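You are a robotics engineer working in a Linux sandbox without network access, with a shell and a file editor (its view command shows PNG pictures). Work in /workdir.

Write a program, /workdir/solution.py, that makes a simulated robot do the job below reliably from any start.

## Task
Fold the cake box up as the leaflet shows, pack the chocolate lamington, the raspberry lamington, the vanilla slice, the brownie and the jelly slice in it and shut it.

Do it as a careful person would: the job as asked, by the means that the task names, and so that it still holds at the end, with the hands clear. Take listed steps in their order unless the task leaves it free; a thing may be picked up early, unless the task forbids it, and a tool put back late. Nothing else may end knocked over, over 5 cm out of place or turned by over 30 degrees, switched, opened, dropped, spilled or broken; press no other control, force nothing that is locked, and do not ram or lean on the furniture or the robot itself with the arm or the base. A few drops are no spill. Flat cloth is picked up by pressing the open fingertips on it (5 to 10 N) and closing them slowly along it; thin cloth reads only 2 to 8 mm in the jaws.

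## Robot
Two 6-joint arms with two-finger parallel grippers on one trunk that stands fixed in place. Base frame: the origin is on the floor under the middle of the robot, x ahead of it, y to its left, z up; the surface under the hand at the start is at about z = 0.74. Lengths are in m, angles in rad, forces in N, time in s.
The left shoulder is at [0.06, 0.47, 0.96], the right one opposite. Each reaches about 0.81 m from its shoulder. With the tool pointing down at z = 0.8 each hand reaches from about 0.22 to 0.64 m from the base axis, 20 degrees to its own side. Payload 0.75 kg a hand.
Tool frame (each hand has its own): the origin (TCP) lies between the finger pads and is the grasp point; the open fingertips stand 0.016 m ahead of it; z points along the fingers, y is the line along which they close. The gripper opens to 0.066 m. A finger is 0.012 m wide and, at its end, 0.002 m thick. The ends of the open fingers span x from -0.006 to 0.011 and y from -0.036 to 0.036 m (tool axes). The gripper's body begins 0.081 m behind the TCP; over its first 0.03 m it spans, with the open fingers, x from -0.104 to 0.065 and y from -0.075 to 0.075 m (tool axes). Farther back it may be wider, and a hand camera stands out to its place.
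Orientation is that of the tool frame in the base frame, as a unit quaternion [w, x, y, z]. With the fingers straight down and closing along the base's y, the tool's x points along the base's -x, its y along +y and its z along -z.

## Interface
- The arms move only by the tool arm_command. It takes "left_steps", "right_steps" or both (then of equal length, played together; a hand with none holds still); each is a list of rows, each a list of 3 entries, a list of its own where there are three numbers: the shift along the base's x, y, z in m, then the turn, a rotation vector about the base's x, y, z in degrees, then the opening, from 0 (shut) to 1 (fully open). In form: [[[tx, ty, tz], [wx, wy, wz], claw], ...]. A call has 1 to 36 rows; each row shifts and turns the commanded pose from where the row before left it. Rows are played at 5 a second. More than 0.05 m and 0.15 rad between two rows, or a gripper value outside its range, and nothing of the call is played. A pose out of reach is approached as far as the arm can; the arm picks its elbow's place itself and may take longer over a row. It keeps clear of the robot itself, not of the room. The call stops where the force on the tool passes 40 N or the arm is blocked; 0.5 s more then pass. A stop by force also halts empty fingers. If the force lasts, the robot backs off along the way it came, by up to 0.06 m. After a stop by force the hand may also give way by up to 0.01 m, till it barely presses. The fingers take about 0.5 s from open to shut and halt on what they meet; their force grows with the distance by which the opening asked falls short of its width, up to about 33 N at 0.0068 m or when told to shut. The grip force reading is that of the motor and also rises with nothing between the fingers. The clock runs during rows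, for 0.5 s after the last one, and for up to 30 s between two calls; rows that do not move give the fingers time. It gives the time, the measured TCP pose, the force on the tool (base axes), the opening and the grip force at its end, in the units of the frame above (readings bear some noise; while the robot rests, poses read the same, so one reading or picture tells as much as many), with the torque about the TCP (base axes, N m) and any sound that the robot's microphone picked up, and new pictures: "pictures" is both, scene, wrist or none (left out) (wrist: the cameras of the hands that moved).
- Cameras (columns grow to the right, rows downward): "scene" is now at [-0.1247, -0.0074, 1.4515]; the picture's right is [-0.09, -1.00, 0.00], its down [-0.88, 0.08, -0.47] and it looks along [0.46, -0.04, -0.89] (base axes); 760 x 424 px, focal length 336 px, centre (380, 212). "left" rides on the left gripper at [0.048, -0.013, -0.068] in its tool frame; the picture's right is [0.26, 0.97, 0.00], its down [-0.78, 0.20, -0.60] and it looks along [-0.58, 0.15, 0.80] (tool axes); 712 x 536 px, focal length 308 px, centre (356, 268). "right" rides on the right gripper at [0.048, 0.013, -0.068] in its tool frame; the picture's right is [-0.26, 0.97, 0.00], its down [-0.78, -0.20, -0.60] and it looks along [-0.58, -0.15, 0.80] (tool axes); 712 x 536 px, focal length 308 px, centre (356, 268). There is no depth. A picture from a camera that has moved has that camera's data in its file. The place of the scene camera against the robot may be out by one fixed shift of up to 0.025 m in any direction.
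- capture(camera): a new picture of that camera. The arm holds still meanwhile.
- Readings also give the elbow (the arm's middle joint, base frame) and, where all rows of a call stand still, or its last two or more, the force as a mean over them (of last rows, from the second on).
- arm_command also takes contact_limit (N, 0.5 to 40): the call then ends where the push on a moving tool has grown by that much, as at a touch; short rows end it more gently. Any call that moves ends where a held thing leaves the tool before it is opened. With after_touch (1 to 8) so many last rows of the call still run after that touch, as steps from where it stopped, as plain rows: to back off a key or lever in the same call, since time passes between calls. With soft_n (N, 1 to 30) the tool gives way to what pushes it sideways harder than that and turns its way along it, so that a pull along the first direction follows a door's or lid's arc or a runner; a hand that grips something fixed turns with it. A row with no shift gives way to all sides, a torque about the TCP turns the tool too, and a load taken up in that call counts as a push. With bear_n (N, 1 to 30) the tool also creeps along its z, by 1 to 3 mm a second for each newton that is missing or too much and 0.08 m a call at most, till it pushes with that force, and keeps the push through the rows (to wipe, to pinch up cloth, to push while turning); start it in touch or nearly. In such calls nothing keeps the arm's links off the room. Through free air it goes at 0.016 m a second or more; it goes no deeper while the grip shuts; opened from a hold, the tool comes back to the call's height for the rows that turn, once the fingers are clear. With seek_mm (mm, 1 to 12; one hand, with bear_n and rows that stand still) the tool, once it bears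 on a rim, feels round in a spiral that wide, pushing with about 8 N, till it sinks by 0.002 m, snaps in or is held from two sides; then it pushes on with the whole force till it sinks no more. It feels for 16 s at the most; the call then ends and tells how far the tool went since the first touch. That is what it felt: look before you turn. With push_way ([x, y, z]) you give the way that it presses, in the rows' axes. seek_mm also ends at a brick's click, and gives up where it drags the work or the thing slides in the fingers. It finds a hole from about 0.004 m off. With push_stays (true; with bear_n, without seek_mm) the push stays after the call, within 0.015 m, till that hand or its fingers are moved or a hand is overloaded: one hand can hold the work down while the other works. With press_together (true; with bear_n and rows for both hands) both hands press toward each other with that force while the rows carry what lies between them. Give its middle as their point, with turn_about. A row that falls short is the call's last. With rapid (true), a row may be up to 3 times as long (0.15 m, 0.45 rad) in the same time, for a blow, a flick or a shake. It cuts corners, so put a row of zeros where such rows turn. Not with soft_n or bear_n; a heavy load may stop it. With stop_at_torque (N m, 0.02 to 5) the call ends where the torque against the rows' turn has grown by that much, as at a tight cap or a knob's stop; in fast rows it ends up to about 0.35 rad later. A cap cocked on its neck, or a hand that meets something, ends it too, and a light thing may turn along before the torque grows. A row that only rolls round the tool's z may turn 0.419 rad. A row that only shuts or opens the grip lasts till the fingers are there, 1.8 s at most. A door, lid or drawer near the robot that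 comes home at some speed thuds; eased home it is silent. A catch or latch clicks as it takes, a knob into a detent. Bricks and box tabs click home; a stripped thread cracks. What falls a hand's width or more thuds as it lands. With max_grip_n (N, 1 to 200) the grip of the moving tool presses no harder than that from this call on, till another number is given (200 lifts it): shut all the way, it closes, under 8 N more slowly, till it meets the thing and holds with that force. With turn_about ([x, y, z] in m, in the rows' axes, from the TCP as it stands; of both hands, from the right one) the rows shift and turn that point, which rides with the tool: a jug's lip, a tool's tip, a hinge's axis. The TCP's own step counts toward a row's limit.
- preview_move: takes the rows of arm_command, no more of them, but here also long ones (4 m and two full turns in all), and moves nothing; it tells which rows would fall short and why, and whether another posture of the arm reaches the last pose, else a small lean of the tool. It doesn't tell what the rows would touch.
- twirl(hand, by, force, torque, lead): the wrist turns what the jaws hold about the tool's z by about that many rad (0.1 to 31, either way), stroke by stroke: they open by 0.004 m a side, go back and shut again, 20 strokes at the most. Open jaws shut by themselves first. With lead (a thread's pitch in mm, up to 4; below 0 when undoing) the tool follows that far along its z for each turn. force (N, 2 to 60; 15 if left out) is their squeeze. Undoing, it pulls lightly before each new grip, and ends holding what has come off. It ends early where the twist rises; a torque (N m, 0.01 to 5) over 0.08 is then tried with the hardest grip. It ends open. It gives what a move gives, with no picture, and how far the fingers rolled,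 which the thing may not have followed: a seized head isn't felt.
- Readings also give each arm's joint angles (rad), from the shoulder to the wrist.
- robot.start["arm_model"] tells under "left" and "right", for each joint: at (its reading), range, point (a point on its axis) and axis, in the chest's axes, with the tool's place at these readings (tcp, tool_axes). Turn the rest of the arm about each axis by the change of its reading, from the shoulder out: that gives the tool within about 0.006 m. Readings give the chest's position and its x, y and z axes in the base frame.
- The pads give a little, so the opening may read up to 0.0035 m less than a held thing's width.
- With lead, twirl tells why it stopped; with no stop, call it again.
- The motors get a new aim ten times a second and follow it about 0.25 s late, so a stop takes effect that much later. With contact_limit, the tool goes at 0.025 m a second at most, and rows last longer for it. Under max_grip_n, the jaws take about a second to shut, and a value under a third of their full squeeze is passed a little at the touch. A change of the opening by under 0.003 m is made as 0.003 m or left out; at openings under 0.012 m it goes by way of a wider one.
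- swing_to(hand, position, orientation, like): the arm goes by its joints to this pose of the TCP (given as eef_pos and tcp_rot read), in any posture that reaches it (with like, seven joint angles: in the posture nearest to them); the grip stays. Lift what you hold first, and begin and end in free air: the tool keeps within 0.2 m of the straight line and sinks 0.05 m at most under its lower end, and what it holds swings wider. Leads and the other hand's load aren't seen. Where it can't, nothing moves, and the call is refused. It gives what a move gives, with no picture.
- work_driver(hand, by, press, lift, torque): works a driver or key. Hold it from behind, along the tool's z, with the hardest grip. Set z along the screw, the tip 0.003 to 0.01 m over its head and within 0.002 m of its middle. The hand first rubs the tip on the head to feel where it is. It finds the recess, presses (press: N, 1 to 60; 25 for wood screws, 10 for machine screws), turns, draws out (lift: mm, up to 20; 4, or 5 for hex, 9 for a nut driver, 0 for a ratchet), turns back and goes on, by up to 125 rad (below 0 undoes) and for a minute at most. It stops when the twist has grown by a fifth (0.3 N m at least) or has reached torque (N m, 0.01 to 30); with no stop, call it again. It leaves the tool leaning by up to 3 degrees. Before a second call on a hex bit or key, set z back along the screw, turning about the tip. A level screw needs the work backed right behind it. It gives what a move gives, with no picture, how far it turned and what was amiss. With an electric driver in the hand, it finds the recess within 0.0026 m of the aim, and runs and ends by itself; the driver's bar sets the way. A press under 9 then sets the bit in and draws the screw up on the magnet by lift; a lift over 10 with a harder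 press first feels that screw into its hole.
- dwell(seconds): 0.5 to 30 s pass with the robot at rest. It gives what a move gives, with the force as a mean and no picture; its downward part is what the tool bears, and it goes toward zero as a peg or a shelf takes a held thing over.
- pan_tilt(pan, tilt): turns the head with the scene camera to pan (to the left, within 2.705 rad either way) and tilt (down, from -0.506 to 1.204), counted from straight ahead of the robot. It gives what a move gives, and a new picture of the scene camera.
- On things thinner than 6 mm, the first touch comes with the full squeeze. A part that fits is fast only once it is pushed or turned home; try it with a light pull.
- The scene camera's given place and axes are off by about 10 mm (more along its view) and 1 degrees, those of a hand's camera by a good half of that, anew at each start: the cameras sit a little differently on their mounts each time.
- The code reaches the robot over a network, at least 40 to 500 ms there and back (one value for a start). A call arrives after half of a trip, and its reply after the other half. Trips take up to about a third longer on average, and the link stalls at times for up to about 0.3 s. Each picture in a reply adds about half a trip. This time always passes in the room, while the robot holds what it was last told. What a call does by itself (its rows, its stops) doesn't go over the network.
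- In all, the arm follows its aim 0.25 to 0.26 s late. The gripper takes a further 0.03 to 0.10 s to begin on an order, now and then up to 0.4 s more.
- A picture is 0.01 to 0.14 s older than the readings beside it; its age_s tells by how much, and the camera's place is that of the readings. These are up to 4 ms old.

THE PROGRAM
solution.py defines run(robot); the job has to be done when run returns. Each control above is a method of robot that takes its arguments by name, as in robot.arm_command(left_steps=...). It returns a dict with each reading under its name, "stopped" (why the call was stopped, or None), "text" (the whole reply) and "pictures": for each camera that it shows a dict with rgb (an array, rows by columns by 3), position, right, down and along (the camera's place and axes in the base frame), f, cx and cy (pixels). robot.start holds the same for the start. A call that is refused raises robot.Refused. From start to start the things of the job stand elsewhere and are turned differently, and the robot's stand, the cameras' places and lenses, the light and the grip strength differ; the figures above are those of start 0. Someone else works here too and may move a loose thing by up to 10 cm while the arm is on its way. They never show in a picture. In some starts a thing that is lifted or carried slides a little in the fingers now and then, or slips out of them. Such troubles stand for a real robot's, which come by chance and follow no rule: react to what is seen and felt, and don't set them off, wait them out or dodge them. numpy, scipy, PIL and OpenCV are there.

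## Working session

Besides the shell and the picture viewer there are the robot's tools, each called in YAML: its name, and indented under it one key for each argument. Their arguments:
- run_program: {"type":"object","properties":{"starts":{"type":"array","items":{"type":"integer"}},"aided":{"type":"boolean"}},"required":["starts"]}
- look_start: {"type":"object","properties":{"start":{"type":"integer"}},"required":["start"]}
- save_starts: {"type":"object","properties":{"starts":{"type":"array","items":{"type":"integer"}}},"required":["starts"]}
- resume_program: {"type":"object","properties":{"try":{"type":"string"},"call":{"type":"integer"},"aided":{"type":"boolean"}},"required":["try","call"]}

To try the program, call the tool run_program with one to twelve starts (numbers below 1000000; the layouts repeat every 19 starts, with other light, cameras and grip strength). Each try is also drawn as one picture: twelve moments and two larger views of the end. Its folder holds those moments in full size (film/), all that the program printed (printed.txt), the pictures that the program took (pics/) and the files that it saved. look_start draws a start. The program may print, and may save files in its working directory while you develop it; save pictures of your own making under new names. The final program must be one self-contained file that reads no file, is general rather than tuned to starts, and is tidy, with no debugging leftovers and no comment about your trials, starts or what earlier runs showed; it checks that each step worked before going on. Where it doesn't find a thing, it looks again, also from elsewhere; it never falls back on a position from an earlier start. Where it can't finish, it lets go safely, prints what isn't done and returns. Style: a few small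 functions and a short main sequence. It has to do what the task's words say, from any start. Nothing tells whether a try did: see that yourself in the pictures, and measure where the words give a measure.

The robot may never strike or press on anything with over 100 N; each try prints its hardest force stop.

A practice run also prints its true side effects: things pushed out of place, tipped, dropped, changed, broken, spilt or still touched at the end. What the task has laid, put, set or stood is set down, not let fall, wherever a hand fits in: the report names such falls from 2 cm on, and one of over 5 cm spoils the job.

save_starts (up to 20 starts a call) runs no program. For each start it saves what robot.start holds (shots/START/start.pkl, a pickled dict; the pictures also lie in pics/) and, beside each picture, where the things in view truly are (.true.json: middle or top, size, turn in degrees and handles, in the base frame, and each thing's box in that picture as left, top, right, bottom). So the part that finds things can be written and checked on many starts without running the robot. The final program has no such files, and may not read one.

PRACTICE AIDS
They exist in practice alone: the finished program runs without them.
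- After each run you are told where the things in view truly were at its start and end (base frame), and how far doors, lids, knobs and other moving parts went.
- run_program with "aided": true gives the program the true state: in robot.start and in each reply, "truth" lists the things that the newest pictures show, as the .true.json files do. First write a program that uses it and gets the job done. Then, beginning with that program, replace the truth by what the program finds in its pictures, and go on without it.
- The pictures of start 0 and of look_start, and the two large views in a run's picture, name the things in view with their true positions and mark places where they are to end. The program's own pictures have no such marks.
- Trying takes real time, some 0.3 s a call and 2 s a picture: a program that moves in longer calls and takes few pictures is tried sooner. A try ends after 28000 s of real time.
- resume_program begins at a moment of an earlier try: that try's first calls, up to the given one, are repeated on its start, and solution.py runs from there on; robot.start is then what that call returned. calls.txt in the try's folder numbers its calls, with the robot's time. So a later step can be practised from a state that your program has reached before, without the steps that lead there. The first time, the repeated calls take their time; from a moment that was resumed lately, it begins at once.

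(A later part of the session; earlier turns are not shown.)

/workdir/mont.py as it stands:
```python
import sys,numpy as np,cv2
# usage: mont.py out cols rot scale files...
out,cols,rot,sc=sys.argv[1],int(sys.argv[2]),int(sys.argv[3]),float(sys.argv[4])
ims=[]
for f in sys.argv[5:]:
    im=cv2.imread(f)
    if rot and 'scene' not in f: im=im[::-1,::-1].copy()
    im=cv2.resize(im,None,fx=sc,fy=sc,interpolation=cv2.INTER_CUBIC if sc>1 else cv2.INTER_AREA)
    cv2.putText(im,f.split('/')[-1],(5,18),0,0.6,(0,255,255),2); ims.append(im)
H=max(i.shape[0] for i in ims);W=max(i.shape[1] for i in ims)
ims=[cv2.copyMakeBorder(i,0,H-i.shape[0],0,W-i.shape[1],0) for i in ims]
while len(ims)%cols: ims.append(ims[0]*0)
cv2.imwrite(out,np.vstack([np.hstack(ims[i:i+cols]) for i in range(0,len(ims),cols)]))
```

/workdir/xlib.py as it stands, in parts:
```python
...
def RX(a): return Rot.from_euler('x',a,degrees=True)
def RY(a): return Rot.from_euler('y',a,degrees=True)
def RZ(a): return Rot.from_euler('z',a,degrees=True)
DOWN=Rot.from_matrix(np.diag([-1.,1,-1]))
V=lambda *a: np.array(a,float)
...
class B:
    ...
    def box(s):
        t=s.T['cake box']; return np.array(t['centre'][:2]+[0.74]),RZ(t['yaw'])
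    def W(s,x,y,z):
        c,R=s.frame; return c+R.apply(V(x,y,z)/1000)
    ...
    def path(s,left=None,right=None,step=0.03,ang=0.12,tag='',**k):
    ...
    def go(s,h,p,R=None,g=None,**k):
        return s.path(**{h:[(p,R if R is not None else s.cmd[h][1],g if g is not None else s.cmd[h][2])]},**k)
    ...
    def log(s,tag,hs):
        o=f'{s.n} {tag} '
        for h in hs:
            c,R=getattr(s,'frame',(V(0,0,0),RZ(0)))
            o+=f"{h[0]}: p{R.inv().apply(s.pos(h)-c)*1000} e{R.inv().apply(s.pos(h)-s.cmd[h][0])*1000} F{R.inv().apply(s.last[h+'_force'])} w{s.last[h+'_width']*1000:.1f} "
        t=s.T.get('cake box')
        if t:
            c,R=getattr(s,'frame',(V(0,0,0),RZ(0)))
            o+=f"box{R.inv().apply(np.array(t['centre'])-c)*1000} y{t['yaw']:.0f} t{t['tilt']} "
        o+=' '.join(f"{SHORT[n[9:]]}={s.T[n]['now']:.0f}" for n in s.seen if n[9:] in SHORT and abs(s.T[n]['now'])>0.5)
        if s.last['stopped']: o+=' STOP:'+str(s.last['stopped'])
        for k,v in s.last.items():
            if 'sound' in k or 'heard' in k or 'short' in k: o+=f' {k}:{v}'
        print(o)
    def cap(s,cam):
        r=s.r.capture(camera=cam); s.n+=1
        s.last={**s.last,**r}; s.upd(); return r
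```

```bash
cd /workdir; head -12 runs/003_start14/printed.txt; P=runs/003_start14/pics; ls $P/*.png;  python3 mont.py a.png 2 1 1 $P/00[1-5]_left.png | head
```

```text
1  l: p[-44.6 -33.1 215.5] e[-0.4 -1.2  5.5] F[ 0.6 -0.8  1.9] w66.1 r: p[ -92.6 -308.2  166.1] e[ 0.2 -0.6  6.1] F[ 1.3 -0.2  2.5] w66.1 box[0. 0. 1.] y10 t0 
2  l: p[-47.9 -28.9 210. ] e[-3.7  2.9  0. ] F[-4.9  3.  -0.7] w66.1 r: p[ -95.8 -309.   161.2] e[-3.  -1.4  1.2] F[-4.  -3.3 -1.1] w66.1 box[0. 0. 1.] y10 t0 
3  l: p[-47.2 -29.3 210.6] e[-3.   2.5  0.6] F[-3.8  3.   1. ] w66.1 r: p[ -94.1 -307.9  159.3] e[-1.3 -0.4 -0.7] F[-0.4  0.3 -1.3] w66.1 box[0. 0. 1.] y10 t0 
4  l: p[-46.9 -29.6 210.9] e[-2.7  2.2  0.9] F[-1.7  1.5  2. ] w0.0 r: p[ -95.6 -309.3  161.1] e[-2.7 -1.7  1.1] F[-5.6 -4.2  0. ] w0.0 box[0. 0. 1.] y10 t0 
5  l: p[ -4.9   3.5 101.4] e[-4.9  3.5  1.4] F[-4.   5.3  0.3] w0.0 r: p[-109.4 -395.7  207.1] e[-0.9  0.5 -2.9] F[4.7 3.5 0.1] w65.8 box[0. 0. 1.] y10 t0 
6  l: p[-3.   0.9 40.2] e[-3.   0.9  5.2] F[ 0.  -0.5  1.4] w0.0 box[0. 0. 1.] y10 t0 
7 z30 l: p[-2.8  0.8 34.9] e[-2.8  0.8  4.9] F[ 1.2 -1.   2. ] w0.0 box[0. 0. 1.] y10 t0 
8 z26 l: p[-2.6  1.  30.6] e[-2.6  1.   4.6] F[ 1.1 -1.2  2.8] w0.0 box[0. 0. 1.] y10 t0 
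9 z23 l: p[-3.2  1.2 26.1] e[-3.2  1.2  3.1] F[-0.1 -0.4  2.1] w0.0 box[0. 0. 1.] y10 t0 
10 z21 l: p[-3.2  1.2 24.2] e[-3.2  1.2  3.2] F[-0.  -0.1  1.3] w0.0 box[0. 0. 1.] y10 t0 
11 z19 l: p[-3.1  1.6 22.1] e[-3.1  1.6  3.1] F[-0.4 -0.3  2.9] w0.0 box[0. 0. 1.] y10 t0 
12 z17 l: p[-3.1  1.4 21.1] e[-3.1  1.4  4.1] F[-0.5 -0.8  2.2] w0.0 box[0. 0. 1.] y10 t0 
runs/003_start14/pics/000_left.png
runs/003_start14/pics/000_right.png
runs/003_start14/pics/000_scene.png
runs/003_start14/pics/001_left.png
runs/003_start14/pics/001_right.png
runs/003_start14/pics/001_scene.png
runs/003_start14/pics/002_left.png
runs/003_start14/pics/002_right.png
runs/003_start14/pics/002_scene.png
runs/003_start14/pics/003_left.png
runs/003_start14/pics/003_right.png
runs/003_start14/pics/003_scene.png
runs/003_start14/pics/004_left.png
runs/003_start14/pics/004_right.png
runs/003_start14/pics/004_scene.png
runs/003_start14/pics/005_left.png
runs/003_start14/pics/005_right.png
runs/003_start14/pics/005_scene.png
runs/003_start14/pics/023_left.png
runs/003_start14/pics/024_scene.png
```

View /workdir/a.png

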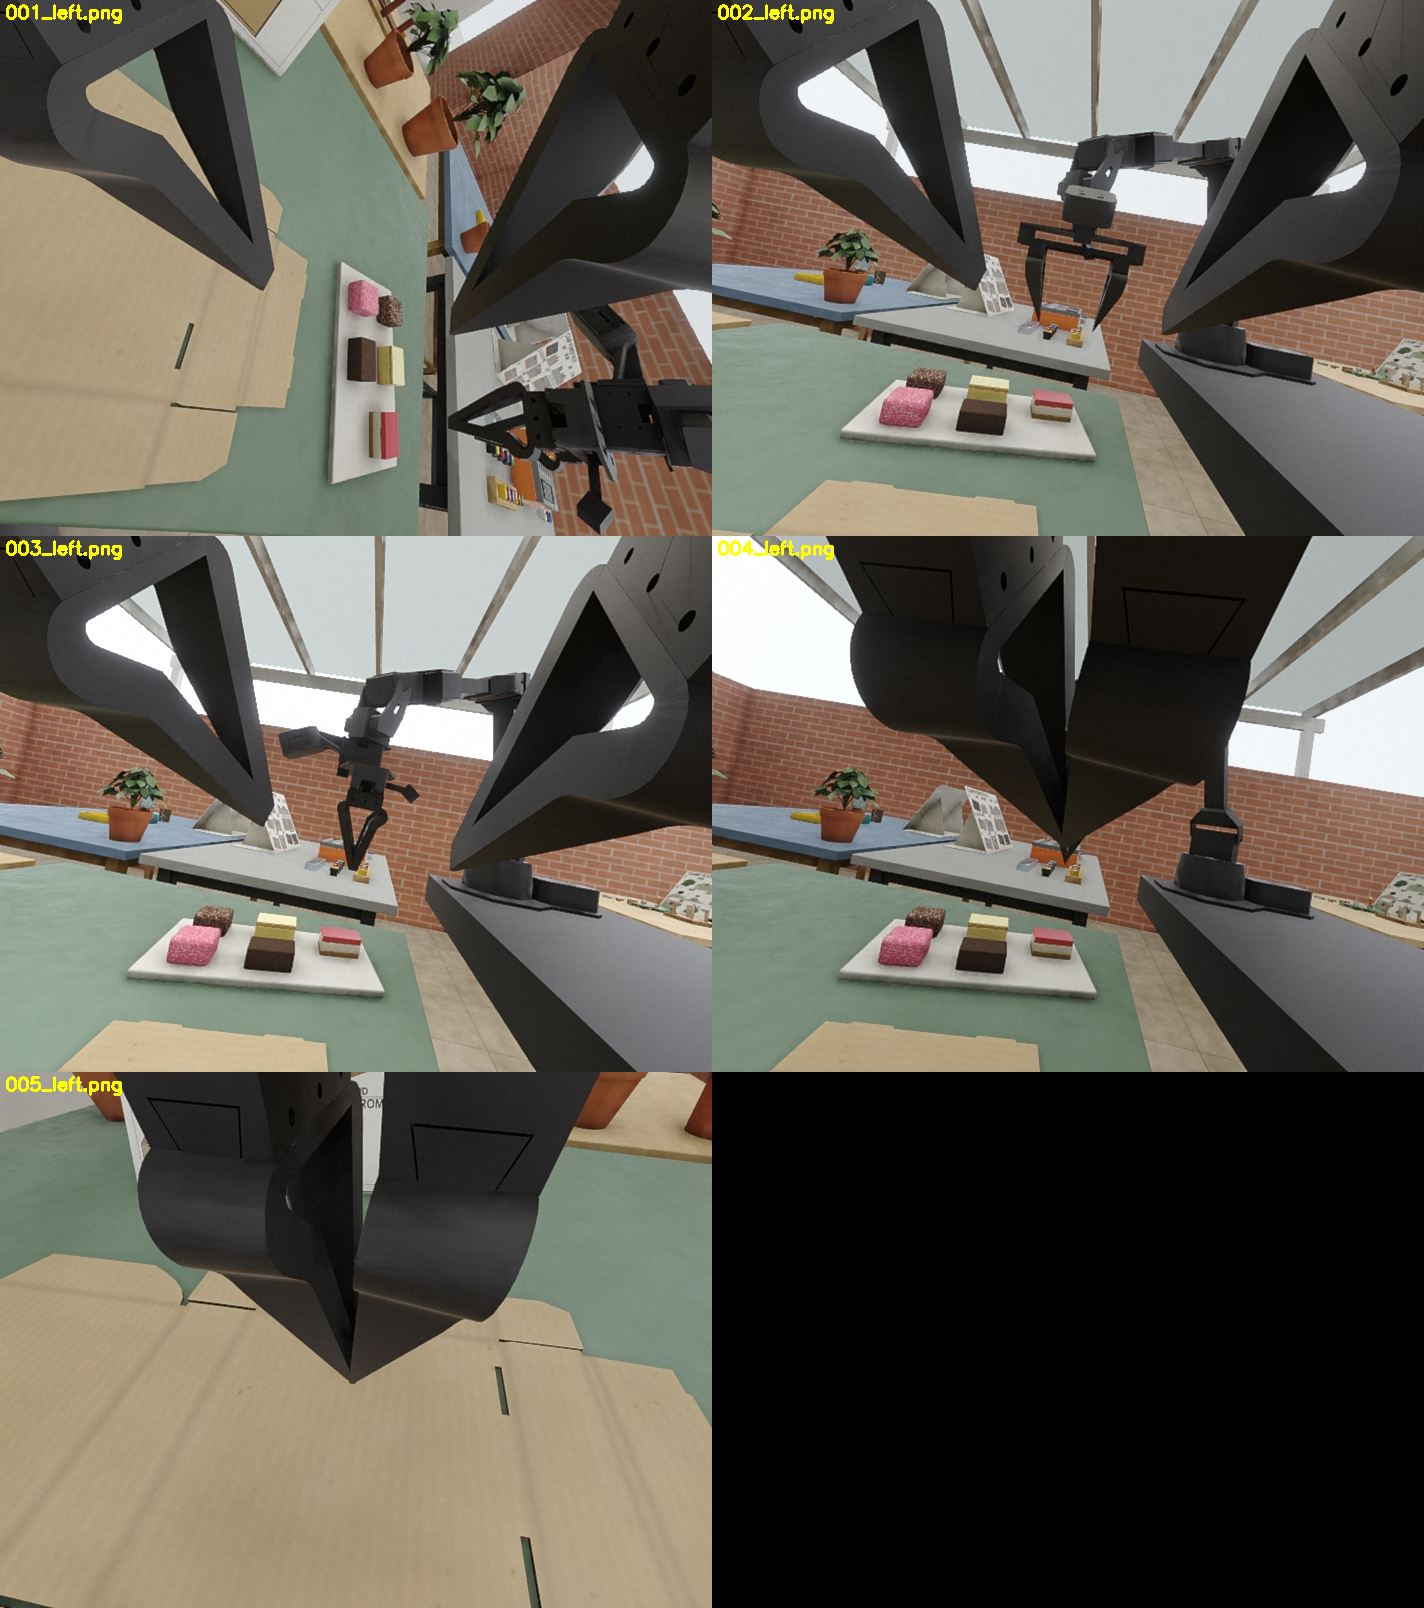

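```bash
cd /workdir; cat > ortho.py <<'E'
import cv2,json,numpy as np,sys
def load(f):
    c=json.load(open(f[:-4]+'.json')); return cv2.imread(f),{k:np.array(v) for k,v in c.items()}
def proj(c,P):
    d=P-c['position']; z=d@c['along']
    return np.stack([c['cx']+c['f']*(d@c['right'])/z,c['cy']+c['f']*(d@c['down'])/z],-1)
def ortho(im,c,o,ex,ey,xs,ys):
    X,Y=np.meshgrid(xs,ys); P=o+X[...,None]*ex+Y[...,None]*ey
    uv=proj(c,P).astype(np.float32)-0.5
    return cv2.remap(im,uv[...,0],uv[...,1],cv2.INTER_CUBIC)
if __name__=='__main__':
    outs=[]
    for n,dy in((1,0.035),(3,0.035),(2,0)):
        im,c=load(f'runs/003_start14/pics/00{n}_left.png')
        xs=np.arange(-.13,.13,.0005); ys=np.arange(.26,-.05,-.0005)
        o=ortho(im,c,np.array([.35,-.16+dy,.9]),np.array([1.,0,0]),np.array([0,0,1.]),xs,ys)
        o=(255*(o/255.)**0.55).astype(np.uint8)
        for i in range(0,620,40): cv2.line(o,(0,i),(520,i),(0,255,0),1)
        for i in range(20,520,40): cv2.line(o,(i,0),(i,620),(0,255,0),1)
        outs.append(o)
    cv2.imwrite('a.png',np.hstack(outs))
E
python3 ortho.py
```

```text
(no output)
```

View /workdir/a.png

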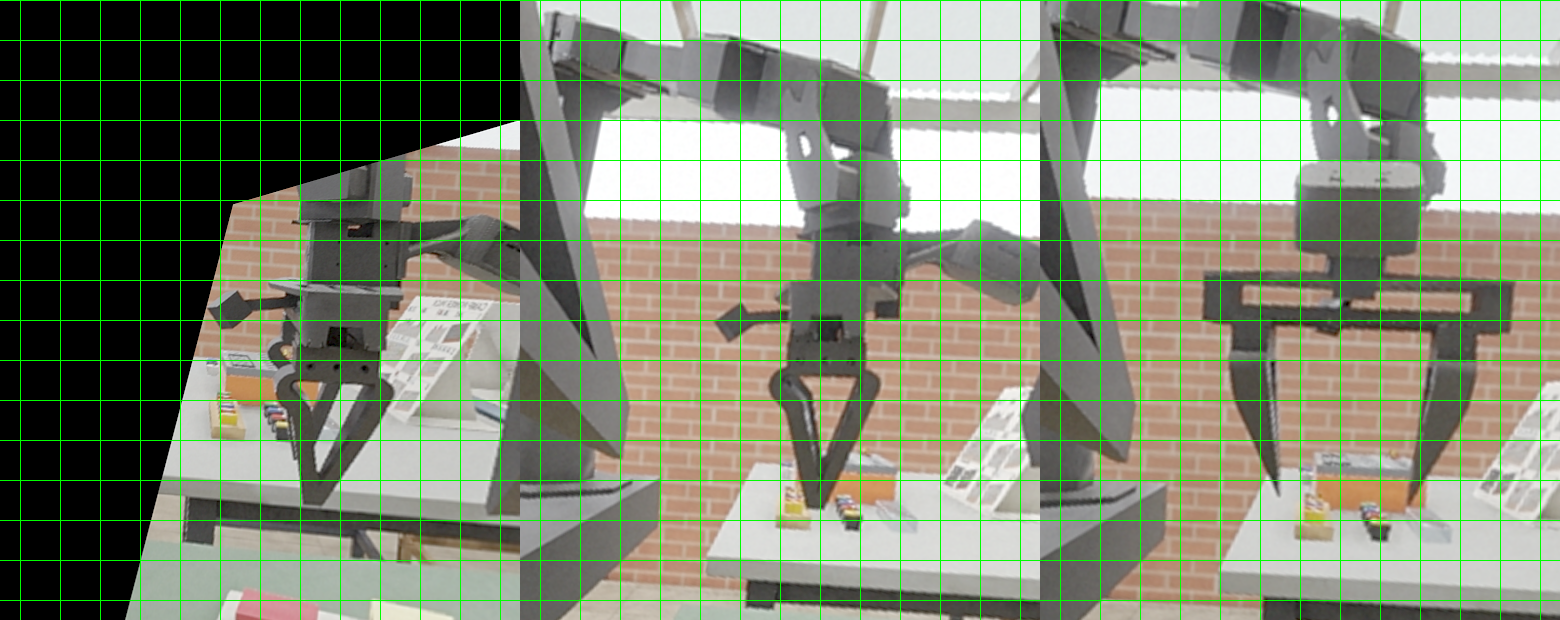

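```bash
cd /workdir; cat > rect.py <<'E'
from ortho import *
outs=[]
for n in (7,9,10,11):
    im,c=load(f'runs/002_start4/pics/{n:03d}_left.png')
    xs=np.arange(.42,-.25,-.0005); ys=np.arange(.18,-.05,-.0005)
    o=ortho(im,c,np.array([.328,.269,.743]),np.array([0,1.,0]),np.array([1,0,0.]),xs,ys)
    outs.append(o)
cv2.imwrite('a.png',np.vstack(outs[1:]))
E
python3 rect.py
```

```text
(no output)
```

View /workdir/a.png

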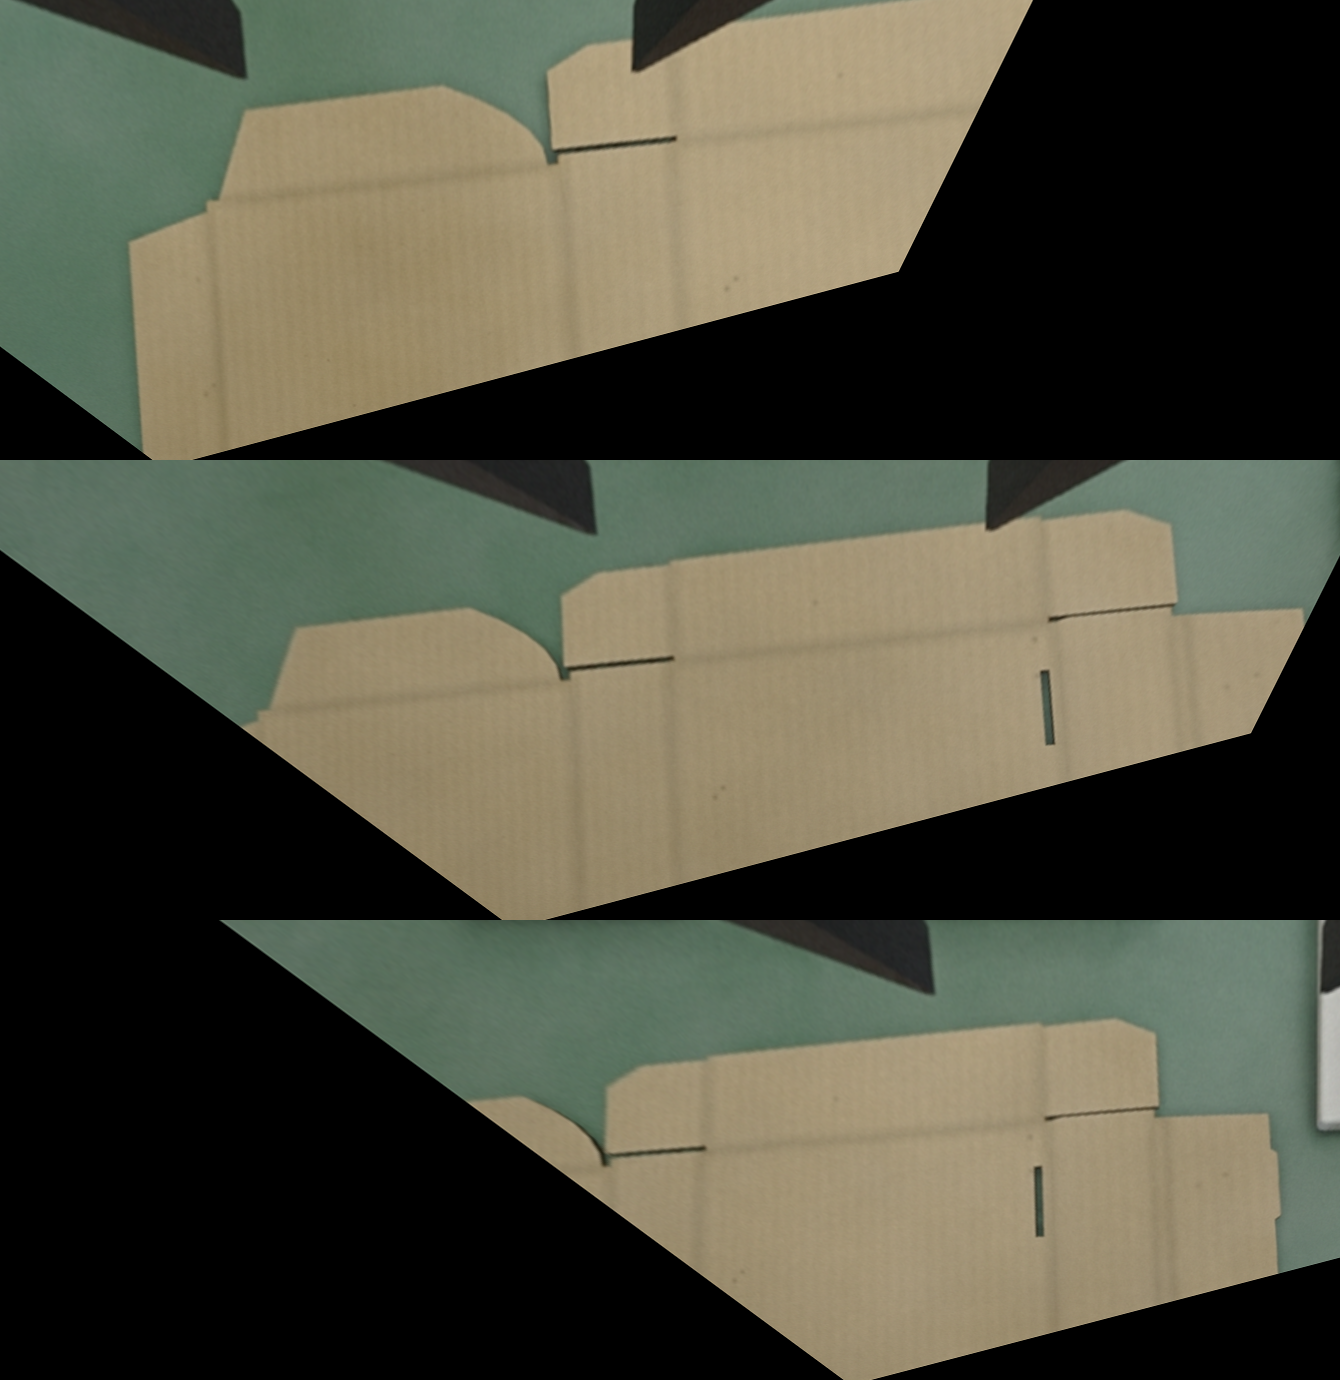

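```bash
cd /workdir; cat > exp.py <<'E'
def run(robot):
    b=B(robot); b.frame=b.box(); c,Rb=b.frame
    RR=Rb*RX(35)*DOWN
    RL=Rb*RY(-15)*RZ(-90)*DOWN
    def tipL(x,y,z,R=RL,side=None):
        # TCP for the near finger's tip at (x,y,z)
        offs=[R.apply(V(0,s*.033,.016)) for s in(1,-1)]
        o=min(offs,key=lambda o:Rb.inv().apply(o)[0])
        return b.W(x,y,z)-o
    b.path(left=[(tipL(-160,30,100),RL,1)],right=[(b.W(0,-70,100),RR,0)])
    b.path(left=[(tipL(-160,30,20),RL,1)],right=[(b.W(0,-70,30),RR,0)],pictures='both')
    b.go('right',b.W(0,-70,6),step=0.005)
    for z in (5,0,-3,-6): b.go('left',tipL(-160,30,z),step=0.005,tag=f'z{z}')
    for x in (-150,-145,-140,-135,-130): b.go('left',tipL(x,30,-5),step=0.005,tag=f'x{x}')
    b.cap('left')
    for z in (0,3,6,10,15,20): b.go('left',tipL(-130,30,z),step=0.005,tag=f'z{z}')
    b.cap('left')
    for x in (-120,-110,-100,-90): b.go('left',tipL(x,30,25),step=0.005,tag=f'x{x}')
    b.cap('left')
    b.go('left',tipL(-160,30,25),step=0.01,tag='back',pictures='both')
E
cat xlib.py exp.py > solution.py
```

```text
(no output)
```

run_program:
  starts: [14]
  aided: true

```text
start 14: the program ran to its end; ended at 27 s after 26 calls; force stops 0; side effects: slice box is still touched; picture: runs/004_start14/film.png
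truly, at the start (base frame, m): cake box middle [0.388, 0.159, 0.741], turned 10.0 degrees; chocolate lamington middle [0.528, -0.206, 0.764], turned 105.0 degrees; cake box inside top [0.387, 0.161, 0.743], turned 10.0 degrees; raspberry lamington middle [0.509, -0.132, 0.764], turned 105.0 degrees; vanilla slice middle [0.446, -0.228, 0.763], turned 105.0 degrees; brownie middle [0.426, -0.153, 0.762], turned 105.0 degrees; jelly slice middle [0.353, -0.229, 0.763], turned 105.0 degrees; cake board middle [0.436, -0.191, 0.745], turned 105.0 degrees; cake box inner wall middle [0.42, -0.02, 0.741], turned to -0.0 degrees (shut 90.0, open 0.0); cake box left side middle [0.271, 0.138, 0.741], turned to 0.0 degrees (shut 90.0, open 0.0); cake box left front ear middle [0.293, 0.018, 0.741], turned to -0.0 degrees (shut 90.0, open 0.0); cake box wall top middle [0.415, 0.008, 0.741], turned to -0.0 degrees (shut 90.0, open 0.0); cake box front wall middle [0.41, 0.038, 0.741], turned to -0.0 degrees (shut 90.0, open 0.0); cake box left back ear middle [0.25, 0.259, 0.741], turned to 0.0 degrees (shut 90.0, open 0.0); cake box back wall middle [0.366, 0.28, 0.741], turned to -0.0 degrees (shut 90.0, open 0.0); cake box right front ear middle [0.526, 0.06, 0.741], turned to -0.0 degrees (shut 90.0, open 0.0)
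truly, at the end (base frame, m): cake box middle [0.391, 0.167, 0.741], turned 10.0 degrees; chocolate lamington middle [0.528, -0.206, 0.764], turned 105.0 degrees; cake box inside top [0.391, 0.168, 0.743], turned 10.0 degrees; raspberry lamington middle [0.509, -0.132, 0.764], turned 105.0 degrees; vanilla slice middle [0.446, -0.228, 0.763], turned 105.0 degrees; brownie middle [0.426, -0.153, 0.762], turned 105.0 degrees; jelly slice middle [0.353, -0.229, 0.763], turned 105.0 degrees; cake box front wall middle [0.413, 0.045, 0.742], turned to 0.0 degrees (shut 90.0, open 0.0); cake box left side middle [0.275, 0.145, 0.742], turned to 0.0 degrees (shut 90.0, open 0.0); cake box wall top middle [0.419, 0.016, 0.742], turned to -0.0 degrees (shut 90.0, open 0.0); cake box inner wall middle [0.424, -0.013, 0.742], turned to -0.0 degrees (shut 90.0, open 0.0); cake box left front ear middle [0.297, 0.025, 0.742], turned to 0.0 degrees (shut 90.0, open 0.0); cake box left back ear middle [0.253, 0.266, 0.742], turned to 0.0 degrees (shut 90.0, open 0.0); cake box right front ear middle [0.529, 0.068, 0.742], turned to 0.0 degrees (shut 90.0, open 0.0); cake box right side middle [0.507, 0.188, 0.742], turned to 0.0 degrees (shut 90.0, open 0.0); cake box back wall middle [0.369, 0.288, 0.741], turned to 0.0 degrees (shut 90.0, open 0.0)
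truly, parts that move: cake box inner wall turns from 90 (shut) to 0 (open) degrees: -0 at the start, -0 to -0 on the way, -0 at the end; cake box left side turns from 90 (shut) to 0 (open) degrees: 0 at the start, 0 to 0 on the way, 0 at the end; cake box left front ear turns from 90 (shut) to 0 (open) degrees: -0 at the start, -0 to -0 on the way, 0 at the end; cake box wall top turns from 90 (shut) to 0 (open) degrees: -0 at the start, -0 to -0 on the way, -0 at the end; cake box front wall turns from 90 (shut) to 0 (open) degrees: -0 at the start, -0 to -0 on the way, 0 at the end; cake box left back ear turns from 90 (shut) to 0 (open) degrees: 0 at the start, 0 to 0 on the way, 0 at the end; cake box back wall turns from 90 (shut) to 0 (open) degrees: -0 at the start, -0 to -0 on the way, 0 at the end; cake box right front ear turns from 90 (shut) to 0 (open) degrees: -0 at the start, -0 to -0 on the way, 0 at the end
1  l: p[-132.6   30.9  128.4] e[-0.4  0.9  4.4] F[ 0.4 -2.4  1.3] w66.1 r: p[ -2.7 -73.9  97.9] e[-2.7 -3.9 -2.1] F[-7.2 -7.4  1.7] w0.0 box[0. 0. 1.] y10 t0 
2  l: p[-132.3   30.8   54.4] e[ 0.   0.8 10.4] F[ 0.9 -1.4  2.9] w66.1 r: p[ -1.1 -71.7  31.8] e[-1.1 -1.7  1.8] F[0.5 0.9 2.1] w0.0 box[0. 0. 1.] y10 t0 
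3  r: p[  2.5 -67.   25.2] e[ 2.5  3.  19.2] F[-7.6 -8.4 18.5] w0.0 box[4.2 6.4 1. ] y10 t0 
4 z5 l: p[-132.3   31.1   52. ] e[-0.   1.1 23. ] F[-0.4 -1.6  2.4] w66.1 box[4.2 6.4 1. ] y10 t0 
5 z0 l: p[-132.4   31.4   51.8] e[-0.1  1.4 27.8] F[ 0.4 -1.5  2.6] w66.1 box[4.2 6.4 1. ] y10 t0 
6 z-3 l: p[-132.4   31.5   51.7] e[-0.2  1.5 30.7] F[-0.2 -1.9  2.8] w66.1 box[4.2 6.4 1. ] y10 t0 
7 z-6 l: p[-132.4   31.7   51.5] e[-0.1  1.7 33.5] F[ 0.5 -1.7  2.9] w66.1 box[4.2 6.4 1. ] y10 t0 
8 x-150 l: p[-125.    35.6   50.1] e[-2.8  5.6 31.1] F[-1.8  3.7  1.6] w66.1 box[4.2 6.4 1. ] y10 t0 
9 x-145 l: p[-120.2   36.9   49.8] e[-2.9  6.9 30.8] F[-1.9  5.   2.8] w66.1 box[4.2 6.4 1. ] y10 t0 
10 x-140 l: p[-114.5   37.    50.1] e[-2.2  7.  31.1] F[-0.6  4.9  1.3] w66.1 box[4.2 6.4 1. ] y10 t0 
11 x-135 l: p[-110.    36.6   50.7] e[-2.8  6.6 31.7] F[-2.3  5.2  2.1] w66.1 box[4.2 6.4 1. ] y10 t0 
12 x-130 l: p[-105.    37.6   50.6] e[-2.7  7.6 31.6] F[-1.3  4.4  2.2] w66.1 box[4.2 6.4 1. ] y10 t0 
14 z0 l: p[-105.4   38.2   50.7] e[-3.1  8.2 26.7] F[-0.8  2.8 -1.5] w66.1 box[4.2 6.4 1. ] y10 t0 
15 z3 l: p[-105.4   38.6   51.2] e[-3.1  8.6 24.2] F[-1.3  2.3 -2.9] w66.1 box[4.2 6.4 1. ] y10 t0 
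16 z6 l: p[-105.6   38.7   52.5] e[-3.3  8.7 22.5] F[ 0.1  0.3 -4.5] w66.1 box[4.2 6.4 1. ] y10 t0 
17 z10 l: p[-105.5   38.8   56.6] e[-3.2  8.8 22.6] F[ 0.3  0.9 -4. ] w66.1 box[4.3 7.4 1. ] y10 t0 
18 z15 l: p[-105.6   38.8   60.8] e[-3.3  8.8 21.8] F[-0.3  1.5 -3.9] w66.1 box[4.3 7.4 1. ] y10 t0 
19 z20 l: p[-105.6   39.    67. ] e[-3.4  9.  23. ] F[-0.9  0.8 -3.9] w66.1 box[4.3 7.4 1. ] y10 t0 
21 x-120 l: p[-96.   38.5  71.2] e[-3.7  8.5 22.2] F[ 0.   0.2 -4.7] w66.1 box[4.3 7.4 1. ] y10 t0 
22 x-110 l: p[-85.6  38.4  74.1] e[-3.4  8.4 25.1] F[-0.   2.1 -2.4] w66.1 box[4.3 7.4 1. ] y10 t0 
23 x-100 l: p[-76.   37.3  77.2] e[-3.7  7.3 28.2] F[-1.7  4.8 -0.5] w66.1 box[4.3 7.4 1. ] y10 t0 
24 x-90 l: p[-65.1  36.8  79.5] e[-2.8  6.8 30.5] F[-2.5  4.8  0.6] w66.1 box[4.3 7.4 1. ] y10 t0 
26 back l: p[-132.9   32.7   75.5] e[-0.7  2.7 26.5] F[ 2.4 -5.1 -3.6] w66.1 box[4.3 7.4 1. ] y10 t0
```

```bash
cd /workdir; P=runs/004_start14; python3 mont.py a.png 2 1 1 $P/pics/002_scene.png $P/film/06*; ls $P/film
```

```text
00_0s.png
01_4s.png
02_4s.png
03_10s.png
04_10s.png
05_15s.png
06_15s.png
07_21s.png
08_21s.png
09_26s.png
10_26s.png
11_27s.png
```

View /workdir/a.png

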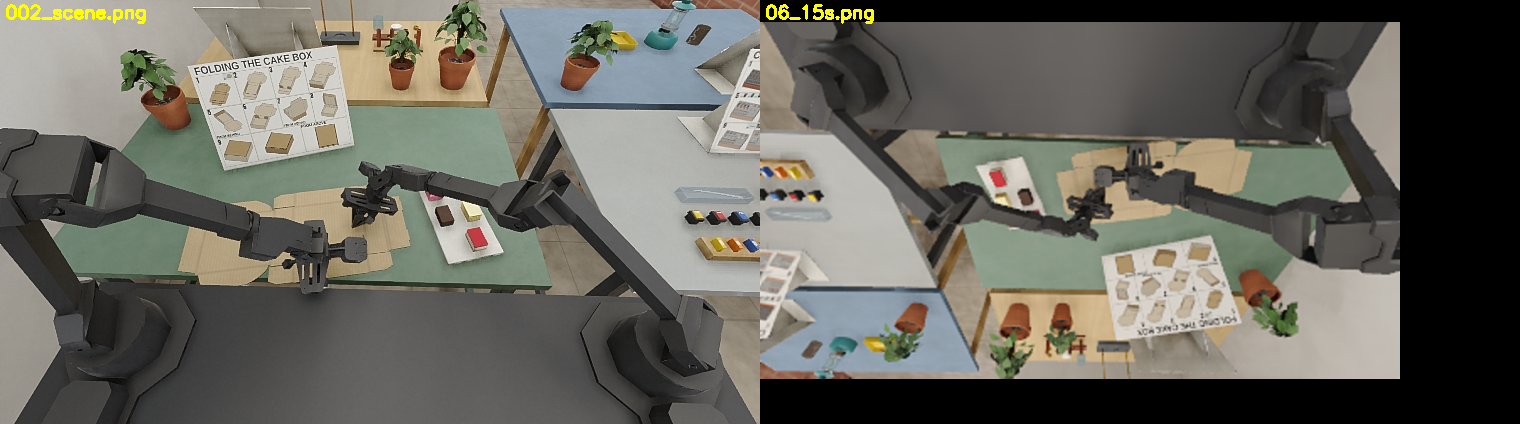

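```bash
cd /workdir; python3 - <<'E'
s=open('xlib.py').read()
s=s.replace("""        if s.last['stopped']: o+=' STOP:'+str(s.last['stopped'])
        for k,v in s.last.items():
            if 'sound' in k or 'heard' in k or 'short' in k: o+=f' {k}:{v}'
""","""        for l in s.last['text'].split('\\n'):
            if not l.startswith(('time_s','left_','right_','chest','head pan','left joints allow','right joints allow')): o+=' |'+l[:170]
""")
open('xlib.py','w').write(s)
E
cat > exp.py <<'E'
def run(robot):
    b=B(robot); b.frame=b.box(); c,Rb=b.frame
    RR=Rb*RX(35)*DOWN
    RL=Rb*RY(12)*RZ(-90)*DOWN
    def tipL(x,y,z,R=RL,side=None):
        offs=[R.apply(V(0,s*.033,.016)) for s in(1,-1)]
        o=max(offs,key=lambda o:Rb.inv().apply(o)[0])
        return b.W(x,y,z)-o
    b.path(left=[(tipL(160,50,100),RL,1)],right=[(b.W(0,-70,100),RR,0)])
    b.path(left=[(tipL(160,50,20),RL,1)],right=[(b.W(0,-70,30),RR,0)],pictures='both')
    b.go('right',b.W(0,-70,6),step=0.005)
    for z in (0,-3,-6): b.go('left',tipL(160,50,z),step=0.005,tag=f'z{z}')
    for x in (150,145,140,135,130): b.go('left',tipL(x,50,-5),step=0.005,tag=f'x{x}')
    b.cap('left')
    for z in (0,5,10,15,20): b.go('left',tipL(130,50,z),step=0.005,tag=f'z{z}')
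    b.cap('left')
    for x in (120,110,100,90): b.go('left',tipL(x,50,30),step=0.005,tag=f'x{x}')
    b.cap('left')
    b.go('left',tipL(160,50,30),step=0.01,tag='back',pictures='both')
E
cat xlib.py exp.py > solution.py
```

```text
(no output)
```

run_program:
  starts: [14]
  aided: true

```text
start 14: the program ran to its end; ended at 26 s after 24 calls; force stops 0; side effects: slice box is still touched; picture: runs/005_start14/film.png
truly, at the start (base frame, m): cake box middle [0.388, 0.159, 0.741], turned 10.0 degrees; chocolate lamington middle [0.528, -0.206, 0.764], turned 105.0 degrees; cake box inside top [0.387, 0.161, 0.743], turned 10.0 degrees; raspberry lamington middle [0.509, -0.132, 0.764], turned 105.0 degrees; vanilla slice middle [0.446, -0.228, 0.763], turned 105.0 degrees; brownie middle [0.426, -0.153, 0.762], turned 105.0 degrees; jelly slice middle [0.353, -0.229, 0.763], turned 105.0 degrees; cake board middle [0.436, -0.191, 0.745], turned 105.0 degrees; cake box inner wall middle [0.42, -0.02, 0.741], turned to -0.0 degrees (shut 90.0, open 0.0); cake box left side middle [0.271, 0.138, 0.741], turned to 0.0 degrees (shut 90.0, open 0.0); cake box left front ear middle [0.293, 0.018, 0.741], turned to -0.0 degrees (shut 90.0, open 0.0); cake box wall top middle [0.415, 0.008, 0.741], turned to -0.0 degrees (shut 90.0, open 0.0); cake box front wall middle [0.41, 0.038, 0.741], turned to -0.0 degrees (shut 90.0, open 0.0); cake box left back ear middle [0.25, 0.259, 0.741], turned to 0.0 degrees (shut 90.0, open 0.0); cake box back wall middle [0.366, 0.28, 0.741], turned to -0.0 degrees (shut 90.0, open 0.0); cake box right front ear middle [0.526, 0.06, 0.741], turned to -0.0 degrees (shut 90.0, open 0.0)
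truly, at the end (base frame, m): cake box middle [0.383, 0.169, 0.741], turned 14.0 degrees; chocolate lamington middle [0.528, -0.206, 0.764], turned 105.0 degrees; cake box inside top [0.383, 0.171, 0.743], turned 14.0 degrees; raspberry lamington middle [0.509, -0.132, 0.764], turned 105.0 degrees; vanilla slice middle [0.446, -0.228, 0.763], turned 105.0 degrees; brownie middle [0.426, -0.153, 0.762], turned 105.0 degrees; jelly slice middle [0.353, -0.229, 0.763], turned 105.0 degrees; cake box front wall middle [0.414, 0.05, 0.742], turned to 0.0 degrees (shut 90.0, open 0.0); cake box right side middle [0.498, 0.199, 0.742], turned to 0.5 degrees (shut 90.0, open 0.0); cake box wall top middle [0.421, 0.021, 0.742], turned to -0.0 degrees (shut 90.0, open 0.0); cake box right back ear middle [0.467, 0.317, 0.742], turned to 0.0 degrees (shut 90.0, open 0.0); cake box inner wall middle [0.428, -0.008, 0.742], turned to -0.0 degrees (shut 90.0, open 0.0); cake box left front ear middle [0.299, 0.021, 0.742], turned to 0.0 degrees (shut 90.0, open 0.0); cake box left side middle [0.269, 0.14, 0.742], turned to 0.0 degrees (shut 90.0, open 0.0); cake box right front ear middle [0.528, 0.08, 0.742], turned to 0.0 degrees (shut 90.0, open 0.0); cake box back wall middle [0.353, 0.289, 0.741], turned to 0.0 degrees (shut 90.0, open 0.0)
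truly, parts that move: cake box inner wall turns from 90 (shut) to 0 (open) degrees: -0 at the start, -0 to -0 on the way, -0 at the end; cake box left side turns from 90 (shut) to 0 (open) degrees: 0 at the start, 0 to 0 on the way, 0 at the end; cake box left front ear turns from 90 (shut) to 0 (open) degrees: -0 at the start, -0 to -0 on the way, 0 at the end; cake box wall top turns from 90 (shut) to 0 (open) degrees: -0 at the start, -0 to -0 on the way, -0 at the end; cake box front wall turns from 90 (shut) to 0 (open) degrees: -0 at the start, -0 to -0 on the way, 0 at the end; cake box left back ear turns from 90 (shut) to 0 (open) degrees: 0 at the start, 0 to 0 on the way, 0 at the end; cake box back wall turns from 90 (shut) to 0 (open) degrees: -0 at the start, -0 to -0 on the way, 0 at the end; cake box right front ear turns from 90 (shut) to 0 (open) degrees: -0 at the start, -0 to -0 on the way, 0 at the end
1  l: p[127.5  52.6 121.9] e[-3.6  2.6 -0.6] F[-8.5  5.9 -0.7] w66.1 r: p[ -2.7 -73.9  97.9] e[-2.7 -3.9 -2.1] F[-7.2 -7.4  1.7] w0.0 box[0. 0. 1.] y10 t0 
2  l: p[129.4  51.6  45.9] e[-1.6  1.6  3.4] F[ 2.4 -0.9  2.5] w66.1 r: p[ -1.1 -71.7  31.9] e[-1.1 -1.7  1.9] F[0.5 0.9 2.1] w0.0 box[0. 0. 1.] y10 t0 
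3  r: p[  2.5 -66.9  25.5] e[ 2.5  3.1 19.5] F[-7.8 -9.7 17.4] w0.0 box[4.2 6.4 1. ] y10 t0 
4 z0 l: p[128.6  52.2  26. ] e[-2.4  2.2  3.5] F[-2.1  1.1  1.9] w66.1 box[4.2 6.4 1. ] y10 t0 
5 z-3 l: p[129.5  51.9  25.1] e[-1.6  1.9  5.6] F[-2.7  2.6  6.6] w65.5 box[4.2 6.4 1. ] y10 t0 
6 z-6 l: p[129.8  52.   24.9] e[-1.3  2.   8.4] F[-4.1  2.1 10.8] w65.0 box[4.2 6.4 1. ] y10 t0 
7 x150 l: p[128.5  52.8  24.3] e[7.5 2.8 6.8] F[12.6 -6.8  5.6] w66.1 box[4.2 6.4 1. ] y10 t0 
8 x145 l: p[124.9  54.1  24.4] e[8.9 4.1 6.9] F[12.7 -8.1  6.4] w66.1 box[4.2 6.4 1. ] y10 t0 
9 x140 l: p[121.5  55.2  24.5] e[10.5  5.2  7. ] F[12.  -6.2  6.9] w66.1 box[4.2 6.4 1. ] y10 t0 
10 x135 l: p[118.4  56.3  24.4] e[12.3  6.3  6.9] F[13.2 -6.   4.9] w66.1 box[4.2 6.4 1. ] y10 t0 
11 x130 l: p[116.2  58.6  24.4] e[15.2  8.6  6.9] F[15.6 -6.8  5. ] w66.1 box[3.4 7.5 1. ] y11 t0 
13 z0 l: p[114.5  60.4  24.5] e[13.5 10.4  2. ] F[13.5 -5.4  0.4] w66.1 box[1.4 7.9 1. ] y12 t0 
14 z5 l: p[112.4  62.6  25. ] e[11.3 12.6 -2.5] F[13.1 -3.7 -1.3] w66.1 box[0.6 9.  1. ] y13 t0 
15 z10 l: p[110.3  64.7  25.2] e[ 9.3 14.7 -7.3] F[13.5 -3.2 -3.4] w66.1 box[-1.4  9.4  1. ] y13 t0 
16 z15 l: p[109.3  65.9  27.6] e[ 8.3 15.9 -9.9] F[ 9.9 -1.4 -4.1] w66.1 box[-2.2 10.5  1. ] y14 t0 RS=2
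17 z20 l: p[108.7  66.5  31. ] e[  7.7  16.5 -11.5] F[13.  -3.  -6.8] w66.1 box[-2.2 10.5  1. ] y14 t0 RS=6
19 x120 l: p[87.1 53.6 43.1] e[-3.9  3.6 -9.4] F[ 8.  -6.2 -3.3] w66.1 box[-3.2 10.7  1. ] y14 t0 
20 x110 l: p[77.8 54.8 43.3] e[-3.2  4.8 -9.2] F[ 8.4 -5.3 -3.6] w66.1 box[-3.2 10.7  1. ] y14 t0 
21 x100 l: p[67.7 54.5 44.3] e[-3.4  4.5 -8.2] F[ 7.3 -5.7 -2.8] w66.1 box[-3.2 10.7  1. ] y14 t0 
22 x90 l: p[57.9 54.9 44.8] e[-3.1  4.9 -7.7] F[ 7.3 -6.  -2.7] w66.1 box[-3.2 10.7  1. ] y14 t0 
24 back l: p[125.5  50.5  53. ] e[-5.6  0.5  0.5] F[-8.4  5.8  0.5] w66.1 box[-3.2 10.7  1. ] y14 t0
```

```bash
cd /workdir; P=runs/005_start14/pics; ls $P/*left.png; python3 mont.py a.png 2 1 1 $(ls $P/*left.png | sed -n '3,6p')
```

```text
runs/005_start14/pics/000_left.png
runs/005_start14/pics/002_left.png
runs/005_start14/pics/013_left.png
runs/005_start14/pics/020_left.png
runs/005_start14/pics/026_left.png
runs/005_start14/pics/027_left.png
```

View /workdir/a.png

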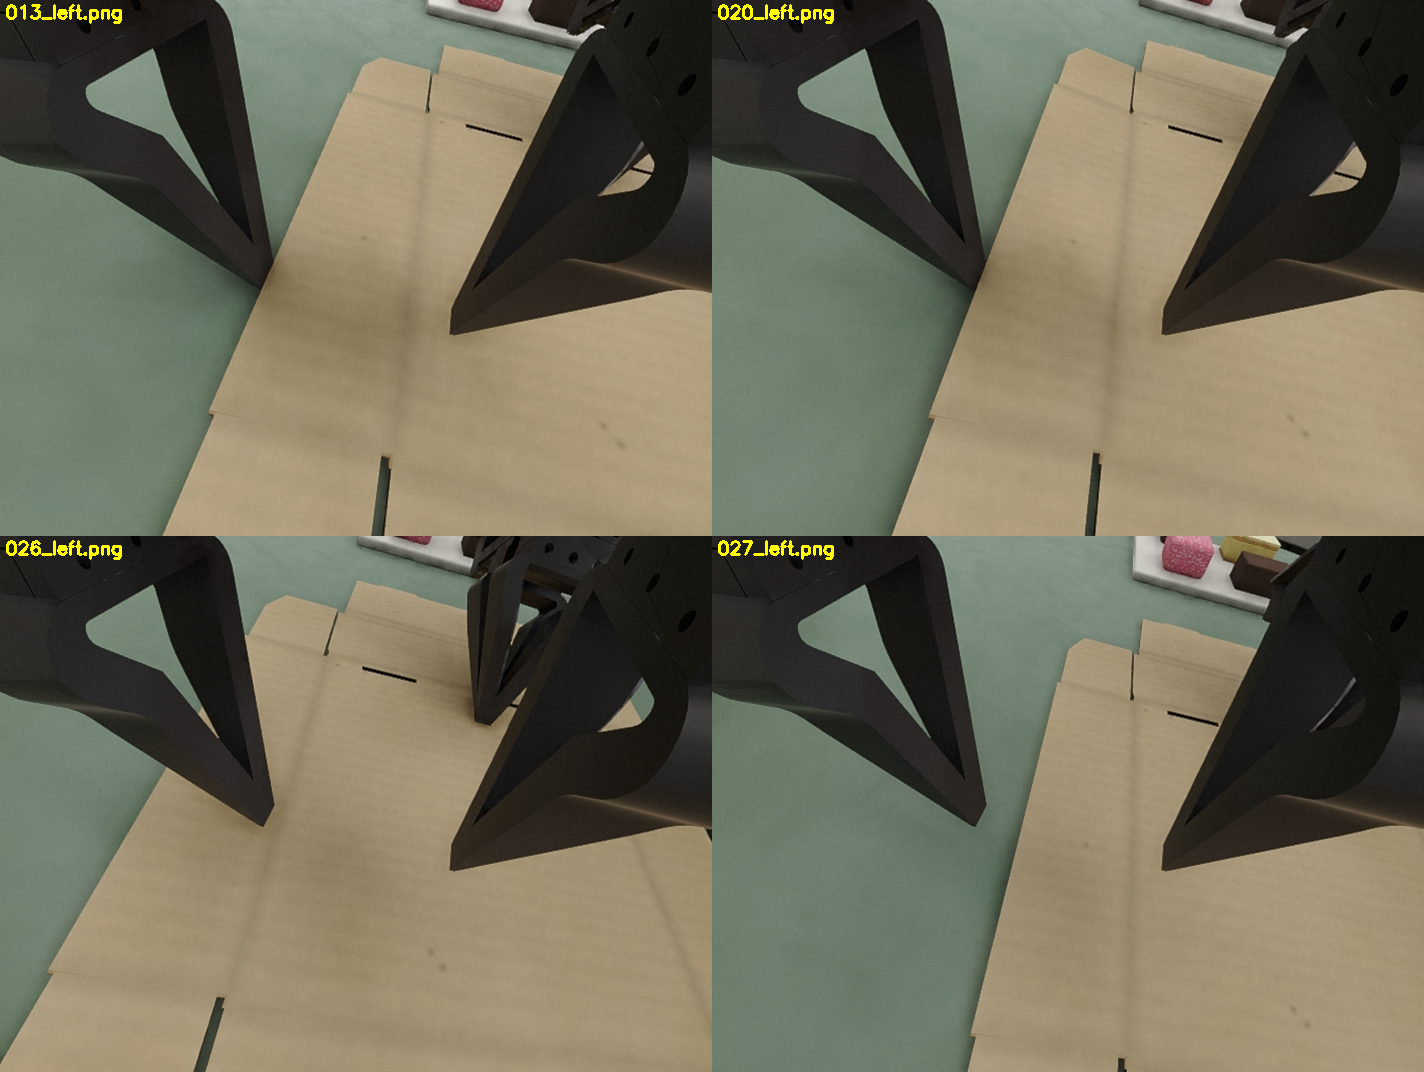

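```bash
cd /workdir; cat > exp.py <<'E'
def run(robot):
    b=B(robot); b.frame=b.box(); c,Rb=b.frame
    def Rt(a): return Rb*RY(a)*RZ(-90)*DOWN
    def tcp(x,y,z,a,which,w=66):
        R=Rt(a)
        offs=[R.apply(V(0,s*w/2000,.016)) for s in(1,-1)]
        o=max(offs,key=lambda o:which*Rb.inv().apply(o)[0])
        return b.W(x,y,z)-o,R,w/66
    b.path(left=[tcp(160,0,100,8,1)])
    b.path(left=[tcp(160,0,20,8,1)],pictures='wrist')
    b.path(left=[tcp(160,0,-4,8,1)],step=0.005)
    b.path(left=[tcp(132,0,-4,8,1)],step=0.005,tag='slide')
    b.path(left=[tcp(139,0,-4,8,1)],step=0.005,tag='relax')
    b.path(left=[tcp(139,0,-7,3,1)],step=0.005,ang=.03,tag='inner down',pictures='wrist')
    p,R,g=b.cmd['left']
    b.path(left=[(p,R,0.5)],max_grip_n=8,tag='close',pictures='wrist')
    piv=b.W(139-62,0,3)
    for a in (3,6,10,15,20,30,40,50):
        Q=Rb*RY(-a)*Rb.inv()
        b.path(left=[(piv+Q.apply(p+V(0,0,.009)-piv)-V(0,0,.009),Q*R,0.5)],ang=0.04,tag=f'a{a}',pictures='wrist' if a in(10,30,50) else 'none')
    b.go('left',b.cmd['left'][0],g=1,tag='open')
    b.go('left',b.cmd['left'][0]+V(0,0,.06),tag='up',pictures='wrist')
E
cat xlib.py exp.py > solution.py
```

```text
(no output)
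```

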